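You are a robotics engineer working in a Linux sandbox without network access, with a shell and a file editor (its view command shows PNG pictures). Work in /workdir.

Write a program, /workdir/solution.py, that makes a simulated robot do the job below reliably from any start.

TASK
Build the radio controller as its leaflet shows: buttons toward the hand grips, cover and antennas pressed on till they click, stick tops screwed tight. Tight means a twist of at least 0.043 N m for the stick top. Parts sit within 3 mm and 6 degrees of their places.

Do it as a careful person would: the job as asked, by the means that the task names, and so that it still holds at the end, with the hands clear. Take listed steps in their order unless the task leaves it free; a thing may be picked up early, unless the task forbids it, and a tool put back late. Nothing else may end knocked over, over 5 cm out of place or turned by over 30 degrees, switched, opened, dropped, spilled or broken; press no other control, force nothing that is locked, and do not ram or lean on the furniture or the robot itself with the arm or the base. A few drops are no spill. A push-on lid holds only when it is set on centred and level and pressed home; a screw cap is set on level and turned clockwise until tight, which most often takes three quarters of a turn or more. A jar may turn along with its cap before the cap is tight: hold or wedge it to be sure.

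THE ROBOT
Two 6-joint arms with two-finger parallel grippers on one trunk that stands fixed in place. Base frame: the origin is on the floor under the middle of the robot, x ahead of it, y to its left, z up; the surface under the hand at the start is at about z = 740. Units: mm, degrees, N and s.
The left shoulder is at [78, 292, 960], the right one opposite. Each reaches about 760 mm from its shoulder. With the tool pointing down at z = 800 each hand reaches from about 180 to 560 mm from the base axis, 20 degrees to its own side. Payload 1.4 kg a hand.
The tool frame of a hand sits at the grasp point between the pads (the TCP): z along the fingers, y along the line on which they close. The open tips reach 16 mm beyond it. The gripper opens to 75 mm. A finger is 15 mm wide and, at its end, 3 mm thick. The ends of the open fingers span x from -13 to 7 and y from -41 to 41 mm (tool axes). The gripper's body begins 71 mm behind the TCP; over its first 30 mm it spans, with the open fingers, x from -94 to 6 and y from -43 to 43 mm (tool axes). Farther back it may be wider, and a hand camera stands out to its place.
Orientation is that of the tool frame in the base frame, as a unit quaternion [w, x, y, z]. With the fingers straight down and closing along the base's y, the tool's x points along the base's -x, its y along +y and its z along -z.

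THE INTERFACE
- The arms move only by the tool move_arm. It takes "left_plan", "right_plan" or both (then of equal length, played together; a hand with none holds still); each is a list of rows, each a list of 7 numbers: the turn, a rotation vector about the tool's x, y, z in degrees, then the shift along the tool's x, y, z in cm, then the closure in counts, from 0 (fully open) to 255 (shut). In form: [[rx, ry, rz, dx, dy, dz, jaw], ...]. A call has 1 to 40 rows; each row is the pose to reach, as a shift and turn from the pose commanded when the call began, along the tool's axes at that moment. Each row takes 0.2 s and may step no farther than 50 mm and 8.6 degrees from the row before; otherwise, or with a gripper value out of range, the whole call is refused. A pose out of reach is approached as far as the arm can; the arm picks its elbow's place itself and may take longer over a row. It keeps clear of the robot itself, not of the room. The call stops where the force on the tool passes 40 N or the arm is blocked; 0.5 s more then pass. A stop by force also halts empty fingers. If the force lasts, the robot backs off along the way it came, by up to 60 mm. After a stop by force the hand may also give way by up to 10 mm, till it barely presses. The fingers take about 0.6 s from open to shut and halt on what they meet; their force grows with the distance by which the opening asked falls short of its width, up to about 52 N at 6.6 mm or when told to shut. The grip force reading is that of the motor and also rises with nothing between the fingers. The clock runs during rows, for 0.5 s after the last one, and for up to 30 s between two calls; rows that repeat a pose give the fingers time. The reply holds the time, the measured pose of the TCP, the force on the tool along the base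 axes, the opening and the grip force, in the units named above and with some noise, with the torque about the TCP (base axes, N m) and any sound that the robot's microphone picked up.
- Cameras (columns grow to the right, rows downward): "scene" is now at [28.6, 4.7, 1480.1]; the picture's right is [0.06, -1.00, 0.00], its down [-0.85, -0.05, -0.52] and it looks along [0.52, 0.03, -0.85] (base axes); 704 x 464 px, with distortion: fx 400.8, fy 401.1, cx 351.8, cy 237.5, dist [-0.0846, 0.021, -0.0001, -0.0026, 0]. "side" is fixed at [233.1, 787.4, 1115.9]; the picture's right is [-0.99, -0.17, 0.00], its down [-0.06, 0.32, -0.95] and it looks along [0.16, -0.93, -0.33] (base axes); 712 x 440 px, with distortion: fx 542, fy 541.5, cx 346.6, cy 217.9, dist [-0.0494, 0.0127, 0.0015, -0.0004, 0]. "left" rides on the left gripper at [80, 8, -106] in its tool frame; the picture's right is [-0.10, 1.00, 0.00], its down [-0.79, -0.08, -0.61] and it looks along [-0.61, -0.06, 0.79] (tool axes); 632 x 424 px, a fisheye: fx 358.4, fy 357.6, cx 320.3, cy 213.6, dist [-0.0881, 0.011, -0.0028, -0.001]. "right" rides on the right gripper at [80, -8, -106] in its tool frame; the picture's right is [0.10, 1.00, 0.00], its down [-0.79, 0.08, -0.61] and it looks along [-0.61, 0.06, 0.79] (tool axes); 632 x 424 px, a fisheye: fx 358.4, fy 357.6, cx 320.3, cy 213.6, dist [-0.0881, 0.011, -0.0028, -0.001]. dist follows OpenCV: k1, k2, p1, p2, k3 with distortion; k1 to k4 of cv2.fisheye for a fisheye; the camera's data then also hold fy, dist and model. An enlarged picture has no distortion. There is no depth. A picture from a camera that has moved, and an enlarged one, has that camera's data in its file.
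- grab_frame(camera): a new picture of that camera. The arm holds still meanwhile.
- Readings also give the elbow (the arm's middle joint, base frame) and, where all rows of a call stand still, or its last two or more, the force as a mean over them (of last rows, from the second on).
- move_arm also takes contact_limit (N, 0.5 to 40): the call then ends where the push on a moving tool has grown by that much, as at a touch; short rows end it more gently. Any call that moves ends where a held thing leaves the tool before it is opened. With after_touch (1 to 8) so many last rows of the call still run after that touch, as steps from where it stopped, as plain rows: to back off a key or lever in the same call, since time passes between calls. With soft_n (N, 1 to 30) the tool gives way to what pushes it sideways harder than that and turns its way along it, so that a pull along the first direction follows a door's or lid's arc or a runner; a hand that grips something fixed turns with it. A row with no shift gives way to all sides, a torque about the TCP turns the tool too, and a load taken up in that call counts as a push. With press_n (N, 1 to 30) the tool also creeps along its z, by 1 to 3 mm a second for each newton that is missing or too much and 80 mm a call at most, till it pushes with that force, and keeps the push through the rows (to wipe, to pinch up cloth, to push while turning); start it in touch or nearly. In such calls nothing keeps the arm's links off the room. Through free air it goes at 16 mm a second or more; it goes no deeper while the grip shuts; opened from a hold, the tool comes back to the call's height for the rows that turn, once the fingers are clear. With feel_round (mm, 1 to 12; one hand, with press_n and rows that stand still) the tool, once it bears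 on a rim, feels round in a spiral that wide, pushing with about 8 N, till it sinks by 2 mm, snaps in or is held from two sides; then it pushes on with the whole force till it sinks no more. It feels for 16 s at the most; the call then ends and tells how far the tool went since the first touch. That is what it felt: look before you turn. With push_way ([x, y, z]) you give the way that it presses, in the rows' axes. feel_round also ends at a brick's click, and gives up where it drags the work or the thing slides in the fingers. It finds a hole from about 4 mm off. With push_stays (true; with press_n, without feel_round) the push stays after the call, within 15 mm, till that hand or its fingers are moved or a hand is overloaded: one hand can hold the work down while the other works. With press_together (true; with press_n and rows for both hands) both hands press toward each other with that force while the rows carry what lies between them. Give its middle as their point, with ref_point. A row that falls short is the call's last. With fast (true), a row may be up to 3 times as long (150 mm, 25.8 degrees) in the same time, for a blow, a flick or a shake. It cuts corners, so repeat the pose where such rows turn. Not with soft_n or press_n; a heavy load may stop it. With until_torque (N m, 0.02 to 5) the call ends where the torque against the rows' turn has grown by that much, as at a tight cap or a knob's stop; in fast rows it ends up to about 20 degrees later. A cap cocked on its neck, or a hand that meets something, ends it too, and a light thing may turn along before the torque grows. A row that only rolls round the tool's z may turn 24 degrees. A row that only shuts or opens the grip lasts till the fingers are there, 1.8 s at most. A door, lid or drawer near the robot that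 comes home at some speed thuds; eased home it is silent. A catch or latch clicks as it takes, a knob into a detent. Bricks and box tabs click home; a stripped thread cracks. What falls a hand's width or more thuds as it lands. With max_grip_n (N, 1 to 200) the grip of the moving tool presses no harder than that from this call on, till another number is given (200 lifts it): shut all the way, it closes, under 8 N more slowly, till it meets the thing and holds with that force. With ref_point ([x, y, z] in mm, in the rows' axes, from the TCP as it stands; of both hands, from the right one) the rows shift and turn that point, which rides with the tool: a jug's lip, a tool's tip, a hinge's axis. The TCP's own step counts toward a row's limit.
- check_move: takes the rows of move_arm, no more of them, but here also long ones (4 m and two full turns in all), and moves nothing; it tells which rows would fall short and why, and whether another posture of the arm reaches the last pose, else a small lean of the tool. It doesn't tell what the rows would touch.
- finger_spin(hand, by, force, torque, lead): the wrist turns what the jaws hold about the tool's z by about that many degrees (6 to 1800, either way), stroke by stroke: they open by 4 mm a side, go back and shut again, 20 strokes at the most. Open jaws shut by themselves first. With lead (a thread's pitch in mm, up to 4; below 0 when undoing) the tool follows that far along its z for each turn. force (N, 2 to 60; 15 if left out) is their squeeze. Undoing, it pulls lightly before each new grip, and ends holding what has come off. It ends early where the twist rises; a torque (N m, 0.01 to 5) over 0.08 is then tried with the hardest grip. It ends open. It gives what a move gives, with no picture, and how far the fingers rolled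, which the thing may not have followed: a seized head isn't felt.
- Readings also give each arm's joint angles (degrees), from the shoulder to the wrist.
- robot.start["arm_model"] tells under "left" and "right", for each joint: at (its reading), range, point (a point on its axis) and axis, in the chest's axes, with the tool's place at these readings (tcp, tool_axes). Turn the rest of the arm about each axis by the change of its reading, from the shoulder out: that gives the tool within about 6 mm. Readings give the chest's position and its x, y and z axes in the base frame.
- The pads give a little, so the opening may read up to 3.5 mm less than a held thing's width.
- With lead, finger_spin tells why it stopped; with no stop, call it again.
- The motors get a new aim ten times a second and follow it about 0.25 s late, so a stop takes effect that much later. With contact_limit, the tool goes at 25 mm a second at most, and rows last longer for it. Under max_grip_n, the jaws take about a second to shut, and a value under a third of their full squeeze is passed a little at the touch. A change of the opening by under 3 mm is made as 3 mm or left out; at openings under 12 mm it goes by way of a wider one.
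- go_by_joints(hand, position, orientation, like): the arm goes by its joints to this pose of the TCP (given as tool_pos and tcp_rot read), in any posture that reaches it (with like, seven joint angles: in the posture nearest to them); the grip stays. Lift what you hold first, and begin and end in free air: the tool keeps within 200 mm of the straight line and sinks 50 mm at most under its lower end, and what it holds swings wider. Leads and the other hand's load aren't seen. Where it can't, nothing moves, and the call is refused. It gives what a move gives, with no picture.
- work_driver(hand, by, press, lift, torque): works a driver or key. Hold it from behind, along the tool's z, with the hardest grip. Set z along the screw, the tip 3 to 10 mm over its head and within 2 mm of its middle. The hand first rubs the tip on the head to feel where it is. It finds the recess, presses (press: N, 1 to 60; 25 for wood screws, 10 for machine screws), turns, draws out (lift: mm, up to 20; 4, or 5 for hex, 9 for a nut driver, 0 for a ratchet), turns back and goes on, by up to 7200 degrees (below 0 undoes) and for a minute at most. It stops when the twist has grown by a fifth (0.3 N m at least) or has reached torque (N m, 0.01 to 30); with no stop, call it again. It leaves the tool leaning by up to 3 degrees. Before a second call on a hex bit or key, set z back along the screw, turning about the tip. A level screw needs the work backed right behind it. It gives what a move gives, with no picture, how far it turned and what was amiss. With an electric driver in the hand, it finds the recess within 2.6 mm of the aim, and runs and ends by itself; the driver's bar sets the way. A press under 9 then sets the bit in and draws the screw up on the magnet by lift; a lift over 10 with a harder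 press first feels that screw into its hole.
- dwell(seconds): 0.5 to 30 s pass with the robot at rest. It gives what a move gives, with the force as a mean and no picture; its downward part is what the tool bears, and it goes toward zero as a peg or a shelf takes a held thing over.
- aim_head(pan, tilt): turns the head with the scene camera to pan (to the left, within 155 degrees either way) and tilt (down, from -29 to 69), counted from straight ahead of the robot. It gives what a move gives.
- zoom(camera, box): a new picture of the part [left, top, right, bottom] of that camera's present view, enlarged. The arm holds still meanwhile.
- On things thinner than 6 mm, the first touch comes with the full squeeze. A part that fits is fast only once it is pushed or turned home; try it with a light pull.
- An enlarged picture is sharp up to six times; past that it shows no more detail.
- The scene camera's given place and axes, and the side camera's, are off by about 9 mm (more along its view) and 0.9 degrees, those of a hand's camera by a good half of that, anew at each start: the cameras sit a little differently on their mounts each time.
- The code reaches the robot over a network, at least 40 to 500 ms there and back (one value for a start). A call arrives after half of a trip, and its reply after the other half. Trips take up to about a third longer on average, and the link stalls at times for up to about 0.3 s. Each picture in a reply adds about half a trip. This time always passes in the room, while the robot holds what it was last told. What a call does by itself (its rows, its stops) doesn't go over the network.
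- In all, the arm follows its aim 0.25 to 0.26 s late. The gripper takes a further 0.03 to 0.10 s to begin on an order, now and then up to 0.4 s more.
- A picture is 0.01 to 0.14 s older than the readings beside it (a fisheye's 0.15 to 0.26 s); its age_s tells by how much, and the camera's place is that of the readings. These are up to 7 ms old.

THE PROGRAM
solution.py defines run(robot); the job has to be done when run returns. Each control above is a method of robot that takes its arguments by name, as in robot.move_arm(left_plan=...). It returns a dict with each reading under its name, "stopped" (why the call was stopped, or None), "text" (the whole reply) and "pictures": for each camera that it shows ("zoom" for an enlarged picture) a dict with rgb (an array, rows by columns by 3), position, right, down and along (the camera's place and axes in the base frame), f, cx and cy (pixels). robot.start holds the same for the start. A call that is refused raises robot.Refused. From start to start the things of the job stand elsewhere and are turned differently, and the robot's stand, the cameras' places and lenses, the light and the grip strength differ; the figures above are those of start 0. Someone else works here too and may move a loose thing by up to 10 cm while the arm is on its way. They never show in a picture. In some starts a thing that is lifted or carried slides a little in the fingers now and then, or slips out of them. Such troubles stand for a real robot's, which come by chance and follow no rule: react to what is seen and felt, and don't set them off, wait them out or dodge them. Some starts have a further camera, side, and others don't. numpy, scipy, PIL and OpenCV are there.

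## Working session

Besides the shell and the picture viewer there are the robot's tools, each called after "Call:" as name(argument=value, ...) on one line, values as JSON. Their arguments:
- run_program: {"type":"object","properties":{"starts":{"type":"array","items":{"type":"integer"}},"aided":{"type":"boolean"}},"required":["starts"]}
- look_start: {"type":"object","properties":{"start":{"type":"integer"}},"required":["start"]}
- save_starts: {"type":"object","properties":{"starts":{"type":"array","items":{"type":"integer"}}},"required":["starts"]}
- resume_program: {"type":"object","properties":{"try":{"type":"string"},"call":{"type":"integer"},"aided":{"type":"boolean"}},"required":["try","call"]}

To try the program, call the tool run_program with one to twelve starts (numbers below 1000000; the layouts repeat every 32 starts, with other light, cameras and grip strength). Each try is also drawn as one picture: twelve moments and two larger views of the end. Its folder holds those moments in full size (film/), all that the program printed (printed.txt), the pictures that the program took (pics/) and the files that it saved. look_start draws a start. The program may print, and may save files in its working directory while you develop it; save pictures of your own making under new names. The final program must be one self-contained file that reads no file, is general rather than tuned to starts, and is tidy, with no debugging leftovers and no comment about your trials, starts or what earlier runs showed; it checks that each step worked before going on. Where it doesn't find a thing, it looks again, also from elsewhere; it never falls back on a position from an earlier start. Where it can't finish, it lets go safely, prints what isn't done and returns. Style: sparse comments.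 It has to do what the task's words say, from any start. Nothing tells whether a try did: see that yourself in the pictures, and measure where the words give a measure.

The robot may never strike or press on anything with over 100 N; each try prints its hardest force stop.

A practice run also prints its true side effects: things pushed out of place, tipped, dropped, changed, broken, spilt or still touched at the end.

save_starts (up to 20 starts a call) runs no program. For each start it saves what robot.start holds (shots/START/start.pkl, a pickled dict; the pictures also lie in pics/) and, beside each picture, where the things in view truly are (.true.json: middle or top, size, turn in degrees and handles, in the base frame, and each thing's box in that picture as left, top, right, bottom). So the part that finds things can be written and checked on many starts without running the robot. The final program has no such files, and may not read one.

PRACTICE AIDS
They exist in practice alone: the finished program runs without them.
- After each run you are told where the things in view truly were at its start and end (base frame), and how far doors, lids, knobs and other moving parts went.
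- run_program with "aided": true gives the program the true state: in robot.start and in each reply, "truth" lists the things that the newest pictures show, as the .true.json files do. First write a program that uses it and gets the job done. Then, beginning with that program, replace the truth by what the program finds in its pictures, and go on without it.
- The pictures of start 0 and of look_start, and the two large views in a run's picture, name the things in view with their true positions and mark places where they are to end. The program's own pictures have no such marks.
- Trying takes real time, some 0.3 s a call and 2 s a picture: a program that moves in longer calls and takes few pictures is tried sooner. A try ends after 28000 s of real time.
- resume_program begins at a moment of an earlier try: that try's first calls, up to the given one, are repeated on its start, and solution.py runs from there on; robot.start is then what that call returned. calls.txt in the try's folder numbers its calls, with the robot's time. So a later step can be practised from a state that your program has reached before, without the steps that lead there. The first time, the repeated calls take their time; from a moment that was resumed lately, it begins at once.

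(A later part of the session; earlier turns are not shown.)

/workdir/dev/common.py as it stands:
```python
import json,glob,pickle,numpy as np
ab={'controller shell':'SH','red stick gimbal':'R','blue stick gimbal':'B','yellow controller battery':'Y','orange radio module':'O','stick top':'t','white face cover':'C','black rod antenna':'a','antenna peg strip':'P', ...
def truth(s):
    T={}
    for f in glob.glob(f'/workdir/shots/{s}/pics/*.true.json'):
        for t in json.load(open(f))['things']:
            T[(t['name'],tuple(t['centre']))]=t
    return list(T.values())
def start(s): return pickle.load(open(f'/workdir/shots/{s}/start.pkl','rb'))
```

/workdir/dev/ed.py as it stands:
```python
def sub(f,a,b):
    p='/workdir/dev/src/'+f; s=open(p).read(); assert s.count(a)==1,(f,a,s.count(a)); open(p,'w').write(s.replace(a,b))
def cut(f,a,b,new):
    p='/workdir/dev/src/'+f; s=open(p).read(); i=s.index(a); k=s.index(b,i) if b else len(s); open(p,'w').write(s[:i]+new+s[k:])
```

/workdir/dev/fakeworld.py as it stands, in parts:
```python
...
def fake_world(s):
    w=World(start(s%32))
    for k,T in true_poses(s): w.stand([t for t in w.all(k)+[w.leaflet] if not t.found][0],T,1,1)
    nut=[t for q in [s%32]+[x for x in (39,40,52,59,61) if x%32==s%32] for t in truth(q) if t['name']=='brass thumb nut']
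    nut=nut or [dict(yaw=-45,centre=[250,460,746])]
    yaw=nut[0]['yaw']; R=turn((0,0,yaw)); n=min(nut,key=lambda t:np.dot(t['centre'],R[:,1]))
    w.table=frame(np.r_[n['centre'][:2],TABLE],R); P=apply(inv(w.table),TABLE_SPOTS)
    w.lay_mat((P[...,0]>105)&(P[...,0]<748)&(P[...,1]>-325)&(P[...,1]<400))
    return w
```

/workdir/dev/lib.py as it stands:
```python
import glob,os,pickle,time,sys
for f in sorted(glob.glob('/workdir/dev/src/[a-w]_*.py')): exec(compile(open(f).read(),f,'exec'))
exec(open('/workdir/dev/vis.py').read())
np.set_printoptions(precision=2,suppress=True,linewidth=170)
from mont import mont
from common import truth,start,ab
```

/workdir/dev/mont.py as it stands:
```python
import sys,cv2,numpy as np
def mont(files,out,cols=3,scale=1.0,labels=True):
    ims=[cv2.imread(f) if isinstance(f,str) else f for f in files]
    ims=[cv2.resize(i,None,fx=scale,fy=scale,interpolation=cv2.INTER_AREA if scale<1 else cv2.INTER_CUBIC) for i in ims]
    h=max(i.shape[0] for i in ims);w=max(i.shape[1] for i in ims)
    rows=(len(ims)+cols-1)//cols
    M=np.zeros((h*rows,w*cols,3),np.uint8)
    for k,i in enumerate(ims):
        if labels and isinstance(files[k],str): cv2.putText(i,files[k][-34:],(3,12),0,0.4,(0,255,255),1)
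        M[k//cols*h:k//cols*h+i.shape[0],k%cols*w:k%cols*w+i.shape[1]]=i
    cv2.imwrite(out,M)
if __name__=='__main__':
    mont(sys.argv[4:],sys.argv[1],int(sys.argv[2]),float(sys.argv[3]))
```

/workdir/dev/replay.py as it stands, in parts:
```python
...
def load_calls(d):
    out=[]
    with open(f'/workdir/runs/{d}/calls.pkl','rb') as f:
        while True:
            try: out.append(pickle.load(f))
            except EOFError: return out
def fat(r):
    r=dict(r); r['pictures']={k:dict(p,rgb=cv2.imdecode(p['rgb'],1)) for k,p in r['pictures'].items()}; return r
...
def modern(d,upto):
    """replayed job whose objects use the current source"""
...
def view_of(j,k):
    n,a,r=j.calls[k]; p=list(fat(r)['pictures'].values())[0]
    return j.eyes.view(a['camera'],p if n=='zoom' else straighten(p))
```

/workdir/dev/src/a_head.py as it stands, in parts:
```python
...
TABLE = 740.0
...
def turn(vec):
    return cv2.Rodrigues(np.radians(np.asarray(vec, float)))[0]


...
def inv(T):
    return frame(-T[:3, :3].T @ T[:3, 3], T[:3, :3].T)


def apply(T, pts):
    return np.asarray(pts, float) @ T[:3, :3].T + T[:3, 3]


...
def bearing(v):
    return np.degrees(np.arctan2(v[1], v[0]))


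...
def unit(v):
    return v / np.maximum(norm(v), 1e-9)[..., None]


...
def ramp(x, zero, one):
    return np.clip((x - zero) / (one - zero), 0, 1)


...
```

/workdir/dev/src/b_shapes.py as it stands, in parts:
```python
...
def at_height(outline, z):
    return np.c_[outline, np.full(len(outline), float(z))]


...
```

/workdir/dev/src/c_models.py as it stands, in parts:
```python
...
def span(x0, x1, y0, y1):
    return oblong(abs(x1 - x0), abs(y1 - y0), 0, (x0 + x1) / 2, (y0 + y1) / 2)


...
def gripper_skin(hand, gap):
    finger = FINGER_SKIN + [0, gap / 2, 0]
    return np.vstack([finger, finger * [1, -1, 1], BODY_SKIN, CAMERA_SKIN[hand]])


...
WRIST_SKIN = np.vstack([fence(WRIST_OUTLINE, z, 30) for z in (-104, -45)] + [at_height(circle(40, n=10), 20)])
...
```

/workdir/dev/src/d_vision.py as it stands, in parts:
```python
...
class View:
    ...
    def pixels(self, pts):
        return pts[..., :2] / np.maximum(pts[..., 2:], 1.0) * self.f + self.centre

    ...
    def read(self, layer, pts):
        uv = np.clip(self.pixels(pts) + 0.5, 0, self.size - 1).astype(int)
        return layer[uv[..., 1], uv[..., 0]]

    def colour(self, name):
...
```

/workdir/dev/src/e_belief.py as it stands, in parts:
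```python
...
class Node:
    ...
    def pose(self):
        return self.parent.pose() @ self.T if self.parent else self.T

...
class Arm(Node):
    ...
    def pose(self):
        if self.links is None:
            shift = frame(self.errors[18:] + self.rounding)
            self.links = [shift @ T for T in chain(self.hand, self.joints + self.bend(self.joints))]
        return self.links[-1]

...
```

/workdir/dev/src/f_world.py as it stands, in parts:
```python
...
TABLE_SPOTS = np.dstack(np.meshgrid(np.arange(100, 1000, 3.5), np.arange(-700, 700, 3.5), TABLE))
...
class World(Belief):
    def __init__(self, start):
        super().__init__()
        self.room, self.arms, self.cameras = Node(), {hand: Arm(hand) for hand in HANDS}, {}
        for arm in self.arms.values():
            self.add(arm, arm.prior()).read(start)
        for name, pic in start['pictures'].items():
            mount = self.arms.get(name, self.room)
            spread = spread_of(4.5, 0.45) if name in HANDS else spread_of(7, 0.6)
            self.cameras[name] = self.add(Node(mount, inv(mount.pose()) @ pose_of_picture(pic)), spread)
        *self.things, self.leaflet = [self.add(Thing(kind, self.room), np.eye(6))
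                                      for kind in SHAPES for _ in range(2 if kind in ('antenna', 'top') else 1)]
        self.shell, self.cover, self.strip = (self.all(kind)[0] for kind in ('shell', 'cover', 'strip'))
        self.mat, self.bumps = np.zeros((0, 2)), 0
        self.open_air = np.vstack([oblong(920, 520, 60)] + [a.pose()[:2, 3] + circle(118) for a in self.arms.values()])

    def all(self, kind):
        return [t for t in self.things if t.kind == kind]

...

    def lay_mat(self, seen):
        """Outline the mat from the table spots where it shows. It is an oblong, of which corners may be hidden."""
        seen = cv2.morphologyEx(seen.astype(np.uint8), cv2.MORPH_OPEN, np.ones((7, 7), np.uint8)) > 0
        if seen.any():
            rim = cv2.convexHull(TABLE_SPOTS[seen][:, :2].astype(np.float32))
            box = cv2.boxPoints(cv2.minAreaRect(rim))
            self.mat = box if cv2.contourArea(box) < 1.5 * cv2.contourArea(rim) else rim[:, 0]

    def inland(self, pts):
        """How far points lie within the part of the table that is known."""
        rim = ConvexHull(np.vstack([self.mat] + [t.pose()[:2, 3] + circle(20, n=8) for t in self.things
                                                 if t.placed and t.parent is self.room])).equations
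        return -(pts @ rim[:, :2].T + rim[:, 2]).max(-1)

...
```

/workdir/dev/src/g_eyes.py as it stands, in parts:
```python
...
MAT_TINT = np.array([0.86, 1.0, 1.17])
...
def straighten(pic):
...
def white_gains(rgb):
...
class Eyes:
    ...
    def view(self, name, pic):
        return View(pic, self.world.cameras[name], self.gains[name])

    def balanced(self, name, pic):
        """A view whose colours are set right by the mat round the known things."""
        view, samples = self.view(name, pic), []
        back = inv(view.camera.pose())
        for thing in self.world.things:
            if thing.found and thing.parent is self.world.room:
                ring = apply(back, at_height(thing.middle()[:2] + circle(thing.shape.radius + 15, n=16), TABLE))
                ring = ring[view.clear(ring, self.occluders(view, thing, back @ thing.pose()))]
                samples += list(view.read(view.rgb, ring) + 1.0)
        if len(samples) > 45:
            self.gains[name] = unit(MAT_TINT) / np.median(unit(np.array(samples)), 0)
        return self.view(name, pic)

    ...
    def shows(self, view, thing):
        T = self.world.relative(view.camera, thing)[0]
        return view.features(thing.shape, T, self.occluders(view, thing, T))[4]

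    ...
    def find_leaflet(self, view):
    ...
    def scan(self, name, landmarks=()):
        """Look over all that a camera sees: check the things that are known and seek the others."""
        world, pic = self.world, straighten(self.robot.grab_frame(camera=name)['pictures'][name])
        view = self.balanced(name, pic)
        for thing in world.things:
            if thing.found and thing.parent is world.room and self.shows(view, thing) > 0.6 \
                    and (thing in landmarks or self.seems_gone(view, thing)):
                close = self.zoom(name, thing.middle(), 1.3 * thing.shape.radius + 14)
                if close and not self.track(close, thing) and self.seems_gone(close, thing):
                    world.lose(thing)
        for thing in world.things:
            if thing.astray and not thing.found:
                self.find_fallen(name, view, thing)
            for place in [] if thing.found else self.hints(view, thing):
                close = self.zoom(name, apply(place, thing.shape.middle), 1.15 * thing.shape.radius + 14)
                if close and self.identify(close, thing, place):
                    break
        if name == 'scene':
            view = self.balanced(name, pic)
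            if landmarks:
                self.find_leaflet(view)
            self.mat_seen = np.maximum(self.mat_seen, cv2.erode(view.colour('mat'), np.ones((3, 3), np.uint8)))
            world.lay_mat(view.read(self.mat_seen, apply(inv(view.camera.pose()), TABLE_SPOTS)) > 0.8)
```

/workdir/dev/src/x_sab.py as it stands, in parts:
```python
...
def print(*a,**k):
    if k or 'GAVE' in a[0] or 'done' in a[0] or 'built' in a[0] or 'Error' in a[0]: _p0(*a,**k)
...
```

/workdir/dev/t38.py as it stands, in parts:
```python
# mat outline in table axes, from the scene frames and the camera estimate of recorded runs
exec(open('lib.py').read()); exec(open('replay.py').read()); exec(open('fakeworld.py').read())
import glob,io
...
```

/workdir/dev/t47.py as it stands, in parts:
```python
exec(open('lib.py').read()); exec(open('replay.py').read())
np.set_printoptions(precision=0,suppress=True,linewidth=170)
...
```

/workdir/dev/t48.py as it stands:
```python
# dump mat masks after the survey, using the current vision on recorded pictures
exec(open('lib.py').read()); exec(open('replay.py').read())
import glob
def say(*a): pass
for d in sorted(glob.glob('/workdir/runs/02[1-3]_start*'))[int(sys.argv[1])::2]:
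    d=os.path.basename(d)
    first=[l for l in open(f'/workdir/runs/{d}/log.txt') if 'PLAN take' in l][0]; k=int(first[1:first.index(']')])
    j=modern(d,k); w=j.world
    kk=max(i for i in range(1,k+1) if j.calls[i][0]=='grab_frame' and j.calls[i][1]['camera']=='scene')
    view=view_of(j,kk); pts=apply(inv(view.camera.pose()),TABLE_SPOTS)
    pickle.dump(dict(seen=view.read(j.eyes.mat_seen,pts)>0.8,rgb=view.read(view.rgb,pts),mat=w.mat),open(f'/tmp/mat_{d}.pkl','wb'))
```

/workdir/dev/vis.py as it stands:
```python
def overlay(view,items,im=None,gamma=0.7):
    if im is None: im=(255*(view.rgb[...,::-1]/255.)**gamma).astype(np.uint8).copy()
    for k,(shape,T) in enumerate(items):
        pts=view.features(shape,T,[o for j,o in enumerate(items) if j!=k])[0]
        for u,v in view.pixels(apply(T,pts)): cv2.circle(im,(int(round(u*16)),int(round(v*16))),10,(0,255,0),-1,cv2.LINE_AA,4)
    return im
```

```bash
cd /workdir/dev; cat > t49.py <<'EOF'
exec(open('lib.py').read()); exec(open('fakeworld.py').read())
import glob
tiles=[]
for f in sorted(glob.glob('/tmp/mat_0*.pkl')):
    d=pickle.load(open(f,'rb')); s=int(f.split('start')[1][:-4]); w=fake_world(s); true=apply(w.table,[(105,-325,0),(748,-325,0),(748,400,0),(105,400,0)])[:,:2]
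    w.lay_mat(d['seen']); out=[]
    for m in (d['mat'],w.mat):
        P=apply(inv(w.table),at_height(m,TABLE)); out.append(f"x {P[:,0].min():5.0f} {P[:,0].max():5.0f} y {P[:,1].min():5.0f} {P[:,1].max():5.0f} n{len(m)}")
    print(f[9:-4],' | '.join(out))
    im=d['rgb'].copy(); im[d['seen']]=im[d['seen']]//2+np.uint8([0,0,120]); im=np.ascontiguousarray(im)
    px=lambda m:((np.array(m)-[100,-700])/3.5).astype(np.int32)
    cv2.polylines(im,[px(d['mat'])],True,(255,0,0)); cv2.polylines(im,[px(w.mat)],True,(255,255,0))
    im=np.ascontiguousarray(np.rot90(im)[:,::-1]); cv2.putText(im,f[9:-4],(2,12),0,0.45,(255,255,0)); tiles.append(cv2.resize(im,None,fx=.62,fy=.62,interpolation=cv2.INTER_AREA))
tiles+=[0*tiles[0]]*(-len(tiles)%6)
cv2.imwrite('/workdir/view/mats.png',np.vstack([np.hstack(tiles[k:k+6]) for k in range(0,len(tiles),6)])[...,::-1])
EOF
python t49.py | cut -d'|' -f1
```

```text
021_start0 x    99   745 y  -328   390 n4 
021_start11 x    94   749 y  -329   402 n4 
021_start14 x   102   754 y  -330   340 n4 
021_start16 x    97   753 y  -331   273 n4 
021_start17 x    98   748 y  -326   124 n4 
021_start22 x    48   637 y  -342   341 n14 
021_start23 x    98   742 y  -326    98 n4 
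021_start4 x    99   752 y  -331   420 n4 
021_start5 x   101   759 y  -334   318 n4 
021_start6 x    93   750 y  -329   332 n4 
021_start7 x   104   745 y  -328   444 n4 
021_start8 x   102   746 y  -322   448 n4 
022_start11 x    94   749 y  -329   402 n4 
022_start16 x   -75   862 y  -473   280 n4 
022_start17 x    98   748 y  -326   124 n4 
022_start22 x    48   637 y  -342   341 n13 
022_start4 x    99   752 y  -331   420 n4 
022_start5 x   101   759 y  -335   318 n4 
022_start6 x    93   750 y  -329   332 n4 
022_start8 x   102   746 y  -322   448 n4 
023_start129 x    99   743 y  -297   357 n4 
023_start131 x     7   890 y  -481   370 n4 
023_start133 x   102   750 y  -328    65 n4 
023_start135 x   102   748 y  -328   315 n4 
023_start146 x   102   748 y  -328   268 n4 
023_start147 x   100   748 y  -329   248 n4 
023_start148 x    93   743 y  -325   422 n4 
023_start149 x   100   748 y  -329   386 n4 
023_start151 x    98   746 y  -326   178 n4 
023_start155 x    97   753 y  -330   376 n4 
023_start157 x    99   748 y  -328   145 n4 
023_start158 x   102   750 y  -326   142 n4 
```

View /workdir/view/mats.png

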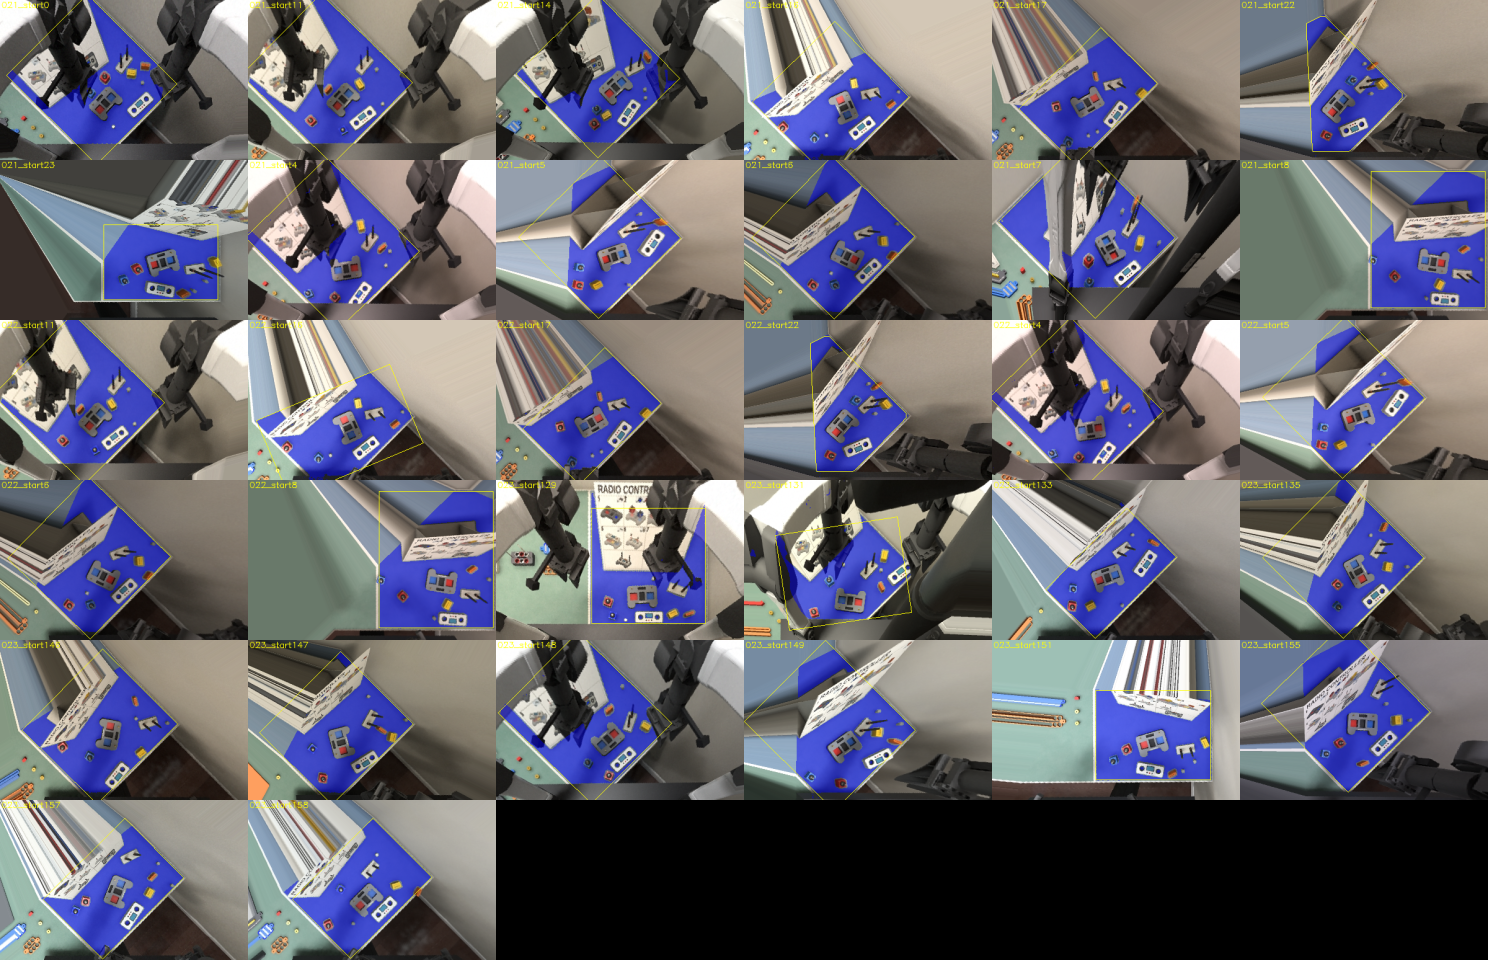

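```bash
cd /workdir/dev; python - <<'EOF'
from ed import *
cut('f_world.py',"    def lay_mat(self, seen):","    def inland(self, pts):",'''    def lay_mat(self, seen, framed):
        """Outline the mat from the table spots where it shows, as the oblong that runs along most of their rim.
        The rim counts only where it is `framed`, that is, not made by the picture's border."""
        seen = cv2.morphologyEx(seen.astype(np.uint8), cv2.MORPH_OPEN, np.ones((7, 7), np.uint8))
        rim, most = seen > cv2.erode(seen, None), 0
        pts, framed = TABLE_SPOTS[rim][:, :2], framed[rim]
        for yaw in np.arange(0, 90, 0.25) if rim.any() else ():
            R = turn((0, 0, yaw))[:2, :2]
            low, high = (pts @ R).min(0), (pts @ R).max(0)
            support = ramp(np.minimum(pts @ R - low, high - pts @ R).min(1), 12, 0) @ framed
            if support > most:
                most, self.mat = support, span(low[0], high[0], low[1], high[1]) @ R.T

''')
sub('g_eyes.py',"""            world.lay_mat(view.read(self.mat_seen, apply(inv(view.camera.pose()), TABLE_SPOTS)) > 0.8)
""","""            spots = apply(inv(view.camera.pose()), TABLE_SPOTS)
            framed = (np.abs(view.pixels(spots) - view.centre) < view.centre - 14).all(2)
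            world.lay_mat(view.read(self.mat_seen, spots) > 0.8, framed)
""")
EOF
grep -n "def lay_mat" -A18 src/f_world.py | tail -8
sed -i 's/w.lay_mat((P\[...,0\]>105)&(P\[...,0\]<748)&(P\[...,1\]>-325)&(P\[...,1\]<400))/w.lay_mat((P[...,0]>105)\&(P[...,0]<748)\&(P[...,1]>-325)\&(P[...,1]<400),TABLE_SPOTS[...,0]>110)/' fakeworld.py
python - <<'EOF'
s=open('/workdir/dev/t48.py').read()
s=s[:s.index("    pickle.dump(")]+'''    seen=view.read(j.eyes.mat_seen,pts)>0.8; acc=j.eyes.mat_seen; singles=[]
    for i in range(1,len(j.calls)):
        if j.calls[i][0]=='grab_frame' and j.calls[i][1]['camera']=='scene':
            m=cv2.erode(view_of(j,i).colour('mat'),np.ones((3,3),np.uint8)); acc=np.maximum(acc,m)
            if len(singles)<2: singles.append(view.read(m,pts)>0.8)
    pickle.dump(dict(seen=seen,last=view.read(acc,pts)>0.8,singles=singles,framed=(np.abs(view.pixels(pts)-view.centre)<view.centre-14).all(2),rgb=view.read(view.rgb,pts),mat=w.mat),open(f'/tmp/mat_{d}.pkl','wb'))
'''
open('/workdir/dev/t48.py','w').write(s.replace('02[1-3]','02[0-3]'))
s=open('/workdir/dev/t49.py').read()
s=s.replace("""    w.lay_mat(d['seen']); out=[]
    for m in (d['mat'],w.mat):
""","""    out=[]
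    for seen in (d['singles'][0],d['seen'],d['last']):
        w.lay_mat(seen,d['framed']); m=w.mat
""").replace(" n{len(m)}","")
open('/workdir/dev/t49.py','w').write(s)
EOF
export OMP_NUM_THREADS=1; (timeout 570 python t48.py 0 2>&1 | tail -3 &) ; timeout 570 python t48.py 1 2>&1 | tail -3; sleep 8; ls /tmp/mat_0*.pkl | wc -l
```

```text
91-                most, self.mat = support, span(low[0], high[0], low[1], high[1]) @ R.T
92-
93-    def inland(self, pts):
94-        """How far points lie within the part of the table that is known."""
95-        rim = ConvexHull(np.vstack([self.mat] + [t.pose()[:2, 3] + circle(20, n=8) for t in self.things
96-                                                 if t.placed and t.parent is self.room])).equations
97-        return -(pts @ rim[:, :2].T + rim[:, 2]).max(-1)
98-
44
```

```bash
cd /workdir/dev; sleep 20; pgrep -f t48.py; python t49.py
```

```text
020_start10 x    98   752 y  -326   306 | x    98   752 y  -326   306 | x    99   751 y  -325   303
020_start12 x   102   750 y  -323   382 | x   102   750 y  -323   382 | x   102   750 y  -326   382
020_start13 x   103   744 y  -286   445 | x   103   723 y  -286   445 | x   103   744 y  -322   445
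020_start15 x    98   748 y  -329   235 | x    98   748 y  -329   235 | x    90   748 y  -329   235
020_start2 x    95   745 y  -329   380 | x    91   748 y  -334   385 | x    92   747 y  -332   407
020_start24 x   100   751 y  -326   282 | x   100   751 y  -326   282 | x   100   751 y  -329   282
020_start25 x    98   748 y  -326    77 | x    97   752 y  -333    81 | x    97   752 y  -333    81
020_start26 x    98   744 y  -329   181 | x    98   744 y  -329   181 | x    96   747 y  -330   203
020_start28 x    99   743 y  -325   326 | x    99   743 y  -325   326 | x    99   743 y  -325   326
020_start3 x   163   828 y  -367   298 | x   163   846 y  -385   298 | x   -15   836 y  -380   552
020_start31 x   101   747 y  -329   429 | x   102   746 y  -326   426 | x   102   746 y  -326   426
020_start9 x    98   745 y  -330   413 | x   101   744 y  -327   413 | x    98   744 y  -327   413
021_start0 x    99   745 y  -328   390 | x    99   745 y  -328   390 | x    96   748 y  -329   429
021_start11 x    98   746 y  -327   402 | x    96   748 y  -328   402 | x    98   747 y  -327   404
021_start14 x   103   752 y  -328   256 | x   103   753 y  -328   340 | x   101   754 y  -329   442
021_start16 x   101   749 y  -328   273 | x    98   749 y  -328   273 | x    98   749 y  -328   273
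021_start17 x    98   746 y  -326   122 | x    97   749 y  -331   130 | x    97   750 y  -330   127
021_start22 x    51   637 y  -342   341 | x    48   637 y  -342   341 | x    46   637 y  -342   341
021_start23 x    98   742 y  -326    98 | x    98   742 y  -326    98 | x    98   742 y  -326    98
021_start4 x   101   748 y  -329   419 | x   103   747 y  -328   419 | x   101   747 y  -328   434
021_start5 x   103   758 y  -331   315 | x   102   759 y  -334   317 | x   102   759 y  -335   317
021_start6 x    94   748 y  -328   332 | x    94   748 y  -328   332 | x    94   749 y  -328   332
021_start7 x   104   745 y  -328   444 | x   104   745 y  -328   444 | x   104   750 y  -328   444
021_start8 x   102   746 y  -322   448 | x   102   746 y  -322   448 | x   102   746 y  -322   448
022_start11 x    98   746 y  -327   402 | x    96   748 y  -328   402 | x    95   748 y  -328   404
022_start16 x    98   751 y  -330   279 | x    98   749 y  -328   276 | x    93   749 y  -328   276
022_start17 x    98   746 y  -326   122 | x    97   749 y  -329   127 | x    97   749 y  -329   127
022_start22 x    51   637 y  -342   341 | x    48   637 y  -342   341 | x    41   637 y  -345   341
022_start4 x   101   748 y  -329   419 | x   103   747 y  -328   419 | x   101   747 y  -328   432
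022_start5 x   103   758 y  -331   315 | x   101   759 y  -335   319 | x   100   763 y  -339   320
022_start6 x    94   748 y  -328   332 | x    94   748 y  -328   332 | x    94   748 y  -332   332
022_start8 x   102   746 y  -322   448 | x   102   746 y  -322   448 | x   102   746 y  -322   448
023_start129 x    99   740 y  -297   322 | x    99   743 y  -297   358 | x    99   743 y  -297   358
023_start131 x   128   749 y  -328   367 | x   128   749 y  -328   367 | x   103   749 y  -328   449
023_start133 x   101   753 y  -329    70 | x   101   752 y  -329    68 | x   102   750 y  -328    65
023_start135 x   102   748 y  -326   315 | x   102   748 y  -328   315 | x   102   748 y  -328   315
023_start146 x   102   748 y  -328   268 | x   102   748 y  -328   268 | x   102   750 y  -328   268
023_start147 x   100   748 y  -329   248 | x   100   748 y  -329   248 | x   100   748 y  -331   248
023_start148 x    92   744 y  -327   425 | x    92   744 y  -327   425 | x    87   746 y  -330   452
023_start149 x   100   748 y  -329   386 | x   100   748 y  -329   386 | x    78   748 y  -341   386
023_start151 x    97   749 y  -329   184 | x    97   749 y  -329   184 | x    98   746 y  -326   178
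023_start155 x    98   753 y  -328   375 | x    98   753 y  -328   375 | x    99   752 y  -329   374
023_start157 x    99   748 y  -328   145 | x    99   748 y  -328   145 | x    64   753 y  -337   153
023_start158 x   102   750 y  -326   142 | x   102   750 y  -326   142 | x    41   754 y  -331   143
```

```bash
cd /workdir/dev; python - <<'EOF'
exec(open('lib.py').read()); exec(open('fakeworld.py').read())
tiles=[]
for n in ('020_start3','023_start131','020_start13','021_start22'):
    d=pickle.load(open(f'/tmp/mat_{n}.pkl','rb')); w=fake_world(3)
    w.lay_mat(d['seen'],d['framed'])
    im=d['rgb'].copy(); im[d['seen']]=im[d['seen']]//2+np.uint8([0,0,120]); im[~d['framed']]//=2; im=np.ascontiguousarray(im)
    px=lambda m:((np.array(m)-[100,-700])/3.5).astype(np.int32)
    cv2.polylines(im,[px(w.mat)],True,(255,255,0)); tiles.append(np.rot90(im)[:,::-1])
cv2.imwrite('/workdir/view/mats.png',np.vstack([np.hstack(tiles[:2]),np.hstack(tiles[2:])])[...,::-1])
EOF
```

```text
(no output)
```

View /workdir/view/mats.png

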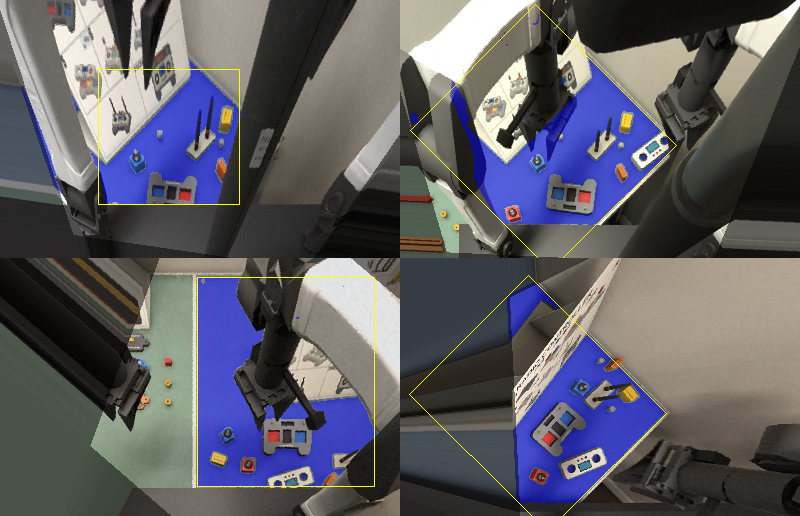

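```bash
cd /workdir/dev; python - <<'EOF'
from ed import *
cut('f_world.py',"    def lay_mat(self, seen, framed):","    def inland(self, pts):",'''    def lay_mat(self, seen, pale):
        """Outline the mat from the table spots where it shows. Its true edges are those with the pale table beside them."""
        brush = np.ones((7, 7), np.uint8)
        seen = cv2.morphologyEx(seen.astype(np.uint8), cv2.MORPH_OPEN, brush)
        rim, most = seen > cv2.erode(seen, None), 0
        pts, weight = TABLE_SPOTS[rim][:, :2], cv2.dilate(pale, brush)[rim]
        for yaw in np.arange(0, 90, 0.25) if rim.any() else ():
            R = turn((0, 0, yaw))[:2, :2]
            low, high = (pts @ R).min(0), (pts @ R).max(0)
            support = ramp(np.minimum(pts @ R - low, high - pts @ R).min(1), 12, 0) @ weight
            if support > most:
                most, self.mat = support, span(low[0], high[0], low[1], high[1]) @ R.T

''')
s=open('src/g_eyes.py').read()
s=s[:s.index("        if name == 'scene':\n")]+'''        if name == 'scene' and landmarks:
            view = self.balanced(name, pic)
            self.find_leaflet(view)
            self.mat_seen = np.maximum(self.mat_seen, cv2.erode(view.colour('mat'), None))
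            spots = apply(inv(view.camera.pose()), TABLE_SPOTS)
            world.lay_mat(view.read(self.mat_seen, spots) > 0.8, view.read(view.colour('white'), spots))
'''
open('src/g_eyes.py','w').write(s)
EOF
sed -i 's/,TABLE_SPOTS\[...,0\]>110)/,np.float32(TABLE_SPOTS[...,0]>120))/' fakeworld.py
cat > t48.py <<'EOF'
# mat outline from the survey's scene pictures, with the current source
exec(open('lib.py').read()); exec(open('replay.py').read()); exec(open('fakeworld.py').read())
import glob
def say(*a): pass
for d in sorted(glob.glob('/workdir/runs/'+sys.argv[2]))[int(sys.argv[1])::2]:
    d=os.path.basename(d)
    if not os.path.exists(f'/tmp/sv_{d}.pkl'):
        first=[l for l in open(f'/workdir/runs/{d}/log.txt') if 'scan scene' in l][1]; k=int(first[1:first.index(']')])
        j=modern(d,k); pics=[straighten(fat(c[2])['pictures']['scene']) for c in j.calls[1:k+1] if c[0]=='grab_frame' and c[1]['camera']=='scene']
        j.eyes.robot=None; pickle.dump((j.eyes,pics),open(f'/tmp/sv_{d}.pkl','wb'))
    e,pics=pickle.load(open(f'/tmp/sv_{d}.pkl','rb')); w=e.world; table=fake_world(int(d.split('start')[1])).table; acc=0; out=[]
    for pic in pics:
        view=e.balanced('scene',pic); acc=np.maximum(acc,cv2.erode(view.colour('mat'),None)); spots=apply(inv(view.camera.pose()),TABLE_SPOTS)
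        w.lay_mat(view.read(acc,spots)>0.8,view.read(view.colour('white'),spots))
        P=apply(inv(table),at_height(w.mat,TABLE)); out.append(f"x {P[:,0].min():4.0f} {P[:,0].max():4.0f} y {P[:,1].min():4.0f} {P[:,1].max():4.0f} a {(bearing(P[1]-P[0])+45)%90-45:4.1f}")
    print(d,' | '.join(out),flush=True)
EOF
export OMP_NUM_THREADS=1; (timeout 570 python t48.py 0 '02[013]_start*' >/tmp/o0.txt 2>&1 &) ; timeout 570 python t48.py 1 '02[013]_start*' > /tmp/o1.txt 2>&1; sleep 8; cat /tmp/o0.txt /tmp/o1.txt
```

```text
020_start10 x   99  750 y -325  303 a  0.2 | x   99  750 y -325  303 a  0.2
020_start13 x  106  747 y -286  445 a -0.0 | x  106  747 y -286  445 a -0.0
020_start2 x   91  747 y -332  387 a  0.7 | x   91  747 y -332  387 a  0.7
020_start25 x   98  748 y -326   77 a -0.0 | x   97  752 y -333   81 a  0.5
020_start28 x   99  740 y -325  326 a -0.0 | x   99  743 y -325  326 a -0.0
020_start31 x  102  746 y -326  426 a -0.0 | x  102  746 y -326  426 a -0.0
021_start0 x   99  745 y -328  390 a -0.0 | x   99  745 y -328  390 a -0.0
021_start14 x  101  755 y -332  259 a -1.0 | x  101  756 y -332  338 a -1.0
021_start17 x   96  749 y -329  132 a  0.5 | x   96  749 y -329  132 a  0.5
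021_start23 x   96  743 y -326  100 a  0.2 | x   96  743 y -327  100 a  0.2
021_start5 x  102  758 y -333  314 a -0.5 | x  102  758 y -333  314 a -0.5
021_start7 x  102  745 y -328  444 a -0.0 | x  102  745 y -328  444 a -0.0
023_start129 x   99  743 y -297  319 a -0.0 | x   99  743 y -297  354 a -0.0
023_start133 x  101  753 y -330   70 a  0.5 | x  101  752 y -329   68 a  0.2
023_start146 x  102  750 y -328  268 a  0.0 | x  102  750 y -328  268 a  0.0
023_start148 x   93  743 y -328  425 a  0.5 | x   93  743 y -328  425 a  0.5
023_start151 x   97  749 y -331  184 a  0.5 | x   97  750 y -331  184 a  0.5
023_start157 x   99  750 y -328  140 a -0.0 | x   99  751 y -331  142 a  0.2
020_start12 x  102  750 y -326  382 a -0.0 | x  102  750 y -326  382 a -0.0
020_start15 x   97  750 y -330  238 a  0.2 | x   97  750 y -330  238 a  0.2
020_start24 x   99  752 y -327  285 a  0.2 | x  100  751 y -326  282 a  0.0
020_start26 x   97  746 y -330  181 a  0.2 | x   97  746 y -330  181 a  0.2
020_start3 x  179  748 y -332   80 a -1.3 | x  179  748 y -332   80 a -1.3
020_start9 x  101  744 y -327  413 a -0.0 | x  101  744 y -327  413 a -0.0
021_start11 x -266 1169 y -958  721 a 22.0 | x -324 1469 y -920  754 a -29.0
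021_start16 x   98  749 y -328  273 a -0.0 | x   98  749 y -328  273 a -0.0
021_start22 x   48  637 y -340  341 a -0.0 | x   48  637 y -340  341 a -0.0
021_start4 x  100  751 y -331  420 a -0.5 | x  100  751 y -331  420 a -0.5
021_start6 x   93  750 y -328  332 a  0.7 | x   94  748 y -328  332 a  0.5
021_start8 x  105  746 y -322  452 a -0.0 | x  102  746 y -322  452 a -0.0
023_start131 x  124  755 y -333  365 a -0.8 | x  124  755 y -333  365 a -0.8
023_start135 x   99  748 y -328  318 a -0.0 | x   99  748 y -331  318 a -0.0
023_start147 x  100  748 y -329  248 a -0.0 | x  100  748 y -329  248 a -0.0
023_start149 x   99  749 y -331  388 a -0.3 | x   99  749 y -331  388 a -0.3
023_start155 x  100  753 y -328  373 a -0.5 | x  100  753 y -328  373 a -0.5
023_start158 x  102  750 y -326  142 a -0.0 | x  102  750 y -326  142 a -0.0
```

```bash
cd /workdir/dev; python - <<'EOF'
exec(open('lib.py').read())
np.set_printoptions(precision=2,suppress=True)
e,pics=pickle.load(open('/tmp/sv_021_start11.pkl','rb')); print(e.gains['scene'],white_gains(pics[0]['rgb']),[t.kind for t in e.world.things if t.found]); tiles=[]
for pic in pics:
    v=e.balanced('scene',pic); print(e.gains['scene'],v.colour('mat').mean())
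    im=v.rgb.copy(); m=cv2.erode(v.colour('mat'),None)>0.8; im[m]=im[m]//2+np.uint8([0,0,120]); tiles.append(im)
cv2.imwrite('/workdir/view/mats.png',cv2.resize(np.hstack(tiles),None,fx=.7,fy=.7)[...,::-1])
EOF
```

```text
[0.94 0.97 1.07] [0.94 0.98 1.08] ['shell', 'cover', 'red', 'blue', 'battery', 'module', 'strip', 'antenna', 'antenna', 'top', 'top']
[0.83 0.97 1.18] 0.52816397
[0.94 0.97 1.07] 0.11227379
```

View /workdir/view/mats.png

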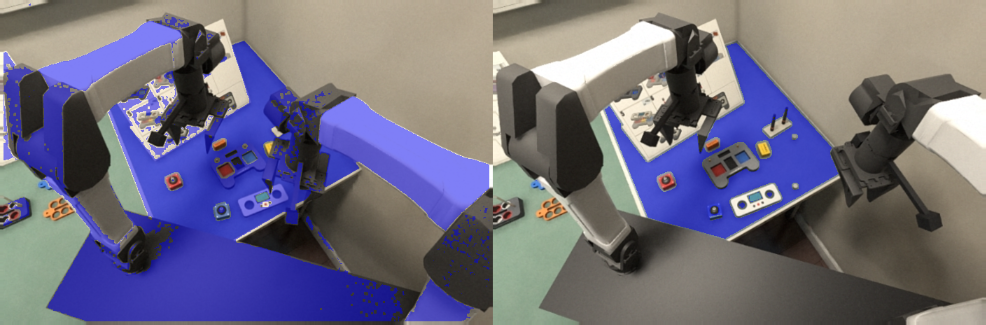

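```bash
cd /workdir/dev; python - <<'EOF'
from ed import *
sub('g_eyes.py',"""            self.gains[name] = unit(MAT_TINT) / np.median(unit(np.array(samples)), 0)
""","""            tints = unit(np.array(samples))
            blueness = tints[:, 2] / tints[:, 0]
            self.gains[name] = unit(MAT_TINT) / np.median(tints[blueness > 0.85 * np.percentile(blueness, 80)], 0)
""")
EOF
export OMP_NUM_THREADS=1; (python t48.py 0 '02[013]_start*' >/tmp/o0.txt 2>&1 &) ; python t48.py 1 '02[013]_start*' > /tmp/o1.txt 2>&1; sleep 3; cat /tmp/o0.txt /tmp/o1.txt | awk '{print $1,$12,$13,$18}' | tr '\n' ';'; echo; python t48.py 0 '022_start16'; grep -E "track shell|PLAN|STROKES" ../runs/023_start155/log.txt | awk '/track shell/{y=$(NF-3); if ((y-l)^2>1.5) {print $1,"yaw",y; l=y}; next} {print substr($0,1,70)}' | head -60
```

```text
020_start10 99 750 0.2;020_start13 106 747 -0.0;020_start2 95 747 0.5;020_start25 96 753 0.7;020_start28 99 740 -0.0;020_start31 102 746 -0.0;021_start0 99 745 -0.0;021_start14 101 756 -1.0;021_start17 96 749 0.5;021_start23 96 743 0.2;021_start5 102 758 -0.5;021_start7 102 745 -0.0;023_start129 99 743 -0.0;023_start133 101 752 0.2;023_start146 102 750 0.0;023_start148 93 743 0.5;023_start151 97 751 0.7;023_start157 99 751 0.2;020_start12 102 750 -0.0;020_start15 97 750 0.2;020_start24 100 751 0.0;020_start26 97 746 0.2;020_start3 185 744 -0.0;020_start9 101 744 -0.0;021_start11 95 748 0.5;021_start16 98 749 -0.0;021_start22 48 637 -0.0;021_start4 98 752 -0.8;021_start6 94 748 0.5;021_start8 102 746 -0.0;023_start131 124 755 -0.8;023_start135 99 748 -0.0;023_start147 100 748 -0.0;023_start149 99 749 -0.3;023_start155 100 753 -0.5;023_start158 102 750 -0.0;
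022_start16 x   98  749 y -328  273 a -0.0 | x   98  749 y -328  273 a -0.0
[16] yaw -92.9
[36] PLAN take red left 0 40 0 0 0 0.1 False
[49] PLAN leave red True 0.9053253846630386 0.9053253846630386 [527.2 
[68] PLAN take blue left 30 40 0 0 0 0.6 False
[79] PLAN leave blue True 1.923103094594547 1.923103094594547 [521.92 
[98] PLAN take battery right 23 30 0 0 0 0.4 False
[111] PLAN leave battery True 1.4301958775386003 1.4301958775386003 [5
[136] PLAN take module right -24 14 0 0 0 0.4 False
[147] PLAN leave module True 3.111572311739645 3.111572311739645 [568.
[167] PLAN take cover left 30 58 0 0 0 0.5 False
[181] PLAN leave cover True 3.074988064200025 3.074988064200025 [527.1
[200] PLAN take top right 30 15 0 0 0 0.5 False
[215] PLAN leave top True 1.3401415411877458 1.3401415411877458 [528.6
[235] STROKES left 23 150 1.7458240605378288
[335] yaw -94.5
[341] yaw -100.6
[346] PLAN take top right -12 15 0 0 0 0.1 False
[359] PLAN leave top True 0.3929681879758965 0.3929681879758965 [515.1
[378] STROKES right 23 150 1.6766780051698127
[478] yaw -104.1
[484] yaw -106.4
[489] PLAN take antenna right 45 13.5 0 0 0 1.7 False
[500] PLAN leave antenna True 4.286653083166176 4.286653083166176 [577
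[518] PLAN take antenna right 58 13.5 0 0 0 2.1 False
[529] PLAN leave antenna False 4.681125771494662 1.876664458728404 [28
[539] PLAN take antenna right -12 13.5 0 0 0 0.4 False
[550] PLAN leave antenna True 0.451955286737709 0.451955286737709 [545
```

```bash
cd /workdir/dev; grep -n "not home yet" ../runs/023_start157/log.txt; grep -E "hover|\] in |seen \[|press|depth|RESULT|TROUBLE|PLAN|STROKES|find_fallen|track top" ../runs/023_start157/log.txt | awk -F'[][]' '$2>=235 && $2<=300' | cut -c1-130 | tr -s ' ' | head -50
```

```text
330:[233] TROUBLE the top of the red stick is not home yet
[237] PLAN take top left 0 15 0 0 0 0.3 False
[243] track top e0.66 c1.00 seen1.00 [445.5 53.39 785.36] yaw -59.8 lean 2.0 0.0s
[245] track top e0.68 c1.00 seen1.00 [445.26 53.86 785.39] yaw -59.8 lean 1.4 0.0s
[247] track top e0.73 c1.00 seen1.00 [445.24 53.8 785.4 ] yaw -59.8 lean 1.1 0.0s
[250] press 4 [ 2.2 -1.4 5.5] [ 0.37 -0.99 -0.89 -0.46 -0.33 0. ]
[252] track top e0.76 c1.00 seen0.38 [445.27 52.84 785.35] yaw -59.7 lean 0.7 0.0s
[252] depth [ 1.18 -0.09 0.11 -0.27 0.57 0. ]
[257] track top e0.68 c1.00 seen1.00 [445.35 54.43 785.19] yaw -59.6 lean 0.3 0.0s
[257] RESULT top [ 0.56 0.06 -0.06 -0.28 0.02 -0. ] True True False
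[258] STROKES left 0 210 1.109072020205578
[262] track top e0.76 c1.00 seen1.00 [445.32 54.86 785.83] yaw 75.1 lean 0.1 0.0s
[264] track top e0.76 c1.00 seen1.00 [444.44 53.07 785.82] yaw 74.9 lean 0.2 0.0s
[266] track top e0.68 c1.00 seen1.00 [444.36 52.91 785.83] yaw 74.9 lean 0.2 0.0s
[276] track top e0.71 c1.00 seen1.00 [445.11 53.46 785.29] yaw 74.8 lean 0.2 0.0s
[287] track top e0.72 c1.00 seen1.00 [445.37 53.24 784.35] yaw 74.7 lean 0.2 0.0s
[298] track top e0.72 c1.00 seen1.00 [445.34 53.56 783.46] yaw 74.7 lean 0.2 0.0s
```

```bash
cd /workdir/dev; grep -E "hover|\] in |seen \[|press|depth|RESULT|TROUBLE|PLAN|STROKES|find_fallen|track top|held" ../runs/023_start157/log.txt | awk -F'[][]' '$2>=205 && $2<=237' | cut -c1-130 | tr -s ' ' | head -50
```

```text
[207] track top e0.75 c1.00 seen1.00 [ 644.36 -187.1 739.99] yaw 135.0 lean 0.0 0.1s
[209] track top e0.75 c1.00 seen1.00 [ 644.22 -186.86 739.99] yaw 135.0 lean 0.0 0.1s
[211] track top e0.80 c1.00 seen1.00 [ 644.23 -186.27 739.99] yaw 135.0 lean 0.0 0.1s
[214] track top e0.74 c1.00 seen0.63 [ 643.77 -187.15 759.38] yaw 134.9 lean 0.8 0.1s
[214] held [ 0.37 -0.11 -0.01 0.1 0.18 -0.16] 13.3 0
[214] PLAN leave top True 1.3367950927340577 1.3367950927340577 [445.48 55.34 785.17]
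[217] track top e0.71 c1.00 seen0.68 [444.29 54.59 810.17] yaw -75.3 lean 0.7 0.0s
[219] track top e0.77 c1.00 seen0.70 [444.32 54.7 799.14] yaw -75.3 lean 0.3 0.0s
[219] hover 10 [-0.31 -0.68 13.94 -0.39 -0.14 -0. ]
[221] track top e0.75 c1.00 seen0.69 [444.13 54.08 794.09] yaw -75.4 lean 0.2 0.0s
[221] hover 4 [-0.29 -0.91 8.86 -0.27 -0.14 0. ]
[222] in [ 0.01 0.48 2.34 0.18 0.09 -0. ] [-0.3 1.1 0.1]
[223] in [-0.71 0.53 0.74 0.46 0.13 -0. ] [ 1.2 0.1 -0.4]
[224] track top e0.73 c1.00 seen0.68 [445.43 54.57 786.1 ] yaw -75.4 lean 0.5 0.0s
[224] seen [-0.39 0.51 0.86 0.42 -0.05 0. ]
[226] press 4 [0.4 0.8 4.9] [ 0.52 -0.02 -1.9 0.14 -0.16 0. ]
[228] track top e0.71 c1.00 seen0.69 [444.89 54.14 784.57] yaw -75.1 lean 0.3 0.0s
[228] depth [-0.13 -0.05 -0.68 0.27 -0.1 -0. ]
[233] track top e0.85 c1.00 seen1.00 [445.46 53.34 784.16] yaw -74.9 lean 4.8 0.0s
[233] RESULT top [ 1.3 0.54 -0.79 0.73 -4.65 0. ] True False False
[233] TROUBLE the top of the red stick is not home yet
[237] PLAN take top left 0 15 0 0 0 0.3 False
```

```bash
cd /workdir/dev; python - <<'EOF'
exec(open('lib.py').read()); exec(open('fakeworld.py').read()); exec(open('replay.py').read())
j=pickle.load(open('/tmp/j47.pkl','rb')); w=j.world; table=fake_world(131).table; arm=w.arms['right']
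calls=load_calls('023_start131')
for k in (170,171,174,175,178,179):
    arm.read(calls[k][2]); arm.pose()
    P=apply(inv(table)@arm.links[3],WRIST_SKIN); Q=apply(inv(table)@arm.pose(),gripper_skin('right',arm.gap))
    print(k,'wrist x',P[:,0].max().round(),WRIST_SKIN[P[:,0].argmax()].round(),'hand x',Q[:,0].max().round(),arm.joints.round(),'leant' in calls[k][2]['text'])
EOF
```

```text
170 wrist x 760.0 [ 92. -28. -45.] hand x 741.0 [ 12.  35.   5. -41.   1. -60.] True
171 wrist x 760.0 [ 92. -28. -45.] hand x 741.0 [ 12.  35.   5. -41.   1. -60.] False
174 wrist x 760.0 [  92.  -28. -104.] hand x 759.0 [ 14.  38.   2. -45.  -4. -64.] True
175 wrist x 760.0 [  92.  -28. -104.] hand x 758.0 [ 14.  38.   2. -45.  -4. -64.] False
178 wrist x 735.0 [  92.  -28. -104.] hand x 759.0 [ 17.  38.   5. -52. -14. -68.] False
179 wrist x 735.0 [  92.  -28. -104.] hand x 759.0 [ 17.  38.   5. -52. -14. -68.] False
```

```bash
cd /workdir/dev; python - <<'EOF'
s=open('t48.py').read()
s=s[:s.index("        P=apply(inv(table)")]+'''    P=apply(inv(table),at_height(w.mat,TABLE)); a,b=P[np.argsort(-P[:,0])[:2]]
    print(d[4:],*[round(a[0]+(b[0]-a[0])*(y-a[1])/(b[1]-a[1]))-748 for y in (-325,-100)],end='; ',flush=True)
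'''
open('t48.py','w').write(s)
EOF
export OMP_NUM_THREADS=1; (python t48.py 0 '02[013]_start*' >/tmp/o0.txt 2>&1 &) ; python t48.py 1 '02[013]_start*' > /tmp/o1.txt 2>&1; sleep 3; cat /tmp/o0.txt /tmp/o1.txt; echo
python - <<'EOF'
from ed import *
cut('f_world.py',"        for yaw in np.arange(0, 90, 0.25)","    def inland(self, pts):",'''        for yaw in np.arange(0, 90, 0.25) if rim.any() else ():
            R = turn((0, 0, yaw))[:2, :2]
            reach = pts @ np.c_[R, -R]
            support = weight[:, None] * ramp(reach - reach.max(0), -12, 0)
            if support.sum() > most:
                x1, y1, x0, y0 = np.average(reach, 0, support ** 0.3 + (reach == reach.max(0))) + 2.5
                most, self.mat = support.sum(), span(-x0, x1, -y0, y1) @ R.T

''')
EOF
(python t48.py 0 '02[013]_start*' >/tmp/o0.txt 2>&1 &) ; python t48.py 1 '02[013]_start*' > /tmp/o1.txt 2>&1; sleep 3; cat /tmp/o0.txt /tmp/o1.txt
```

```text
start10 2 1; start13 -1 -1; start2 -1 -3; start25 5 2; start28 -8 -8; start31 -2 -2; start0 -3 -3; start14 -3 1; start17 1 0; start23 -5 -5; start5 5 7; start7 -3 -3; start129 -5 -5; start133 4 3; start146 2 2; start148 -5 -7; start151 3 0; start157 3 2; start12 2 2; start15 2 1; start24 3 3; start26 -2 -3; start3 -4 -4; start9 -4 -4; start11 0 -2; start16 1 1; start22 -111 -111; start4 -5 -2; start6 0 -2; start8 -2 -2; start131 -2 1; start135 0 0; start147 0 0; start149 -2 -1; start155 -1 1; start158 2 2; 
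start10 2 1; start13 0 0; start2 -4 -6; start25 5 2; start28 -6 -6; start31 -1 -1; start0 -4 -4; start14 -4 0; start17 1 -1; start23 -4 -5; start5 2 4; start7 -5 -5; start129 -6 -6; start133 3 2; start146 0 0; start148 -7 -9; start151 3 0; start157 2 1; start12 1 1; start15 3 2; start24 3 3; start26 -3 -4; start3 -3 -3; start9 -4 -4; start11 -3 -5; start16 2 2; start22 -111 -111; start4 -7 -4; start6 -1 -3; start8 0 0; start131 -3 0; start135 0 0; start147 2 2; start149 -2 -2; start155 -4 -2; start158 3 3; 
```

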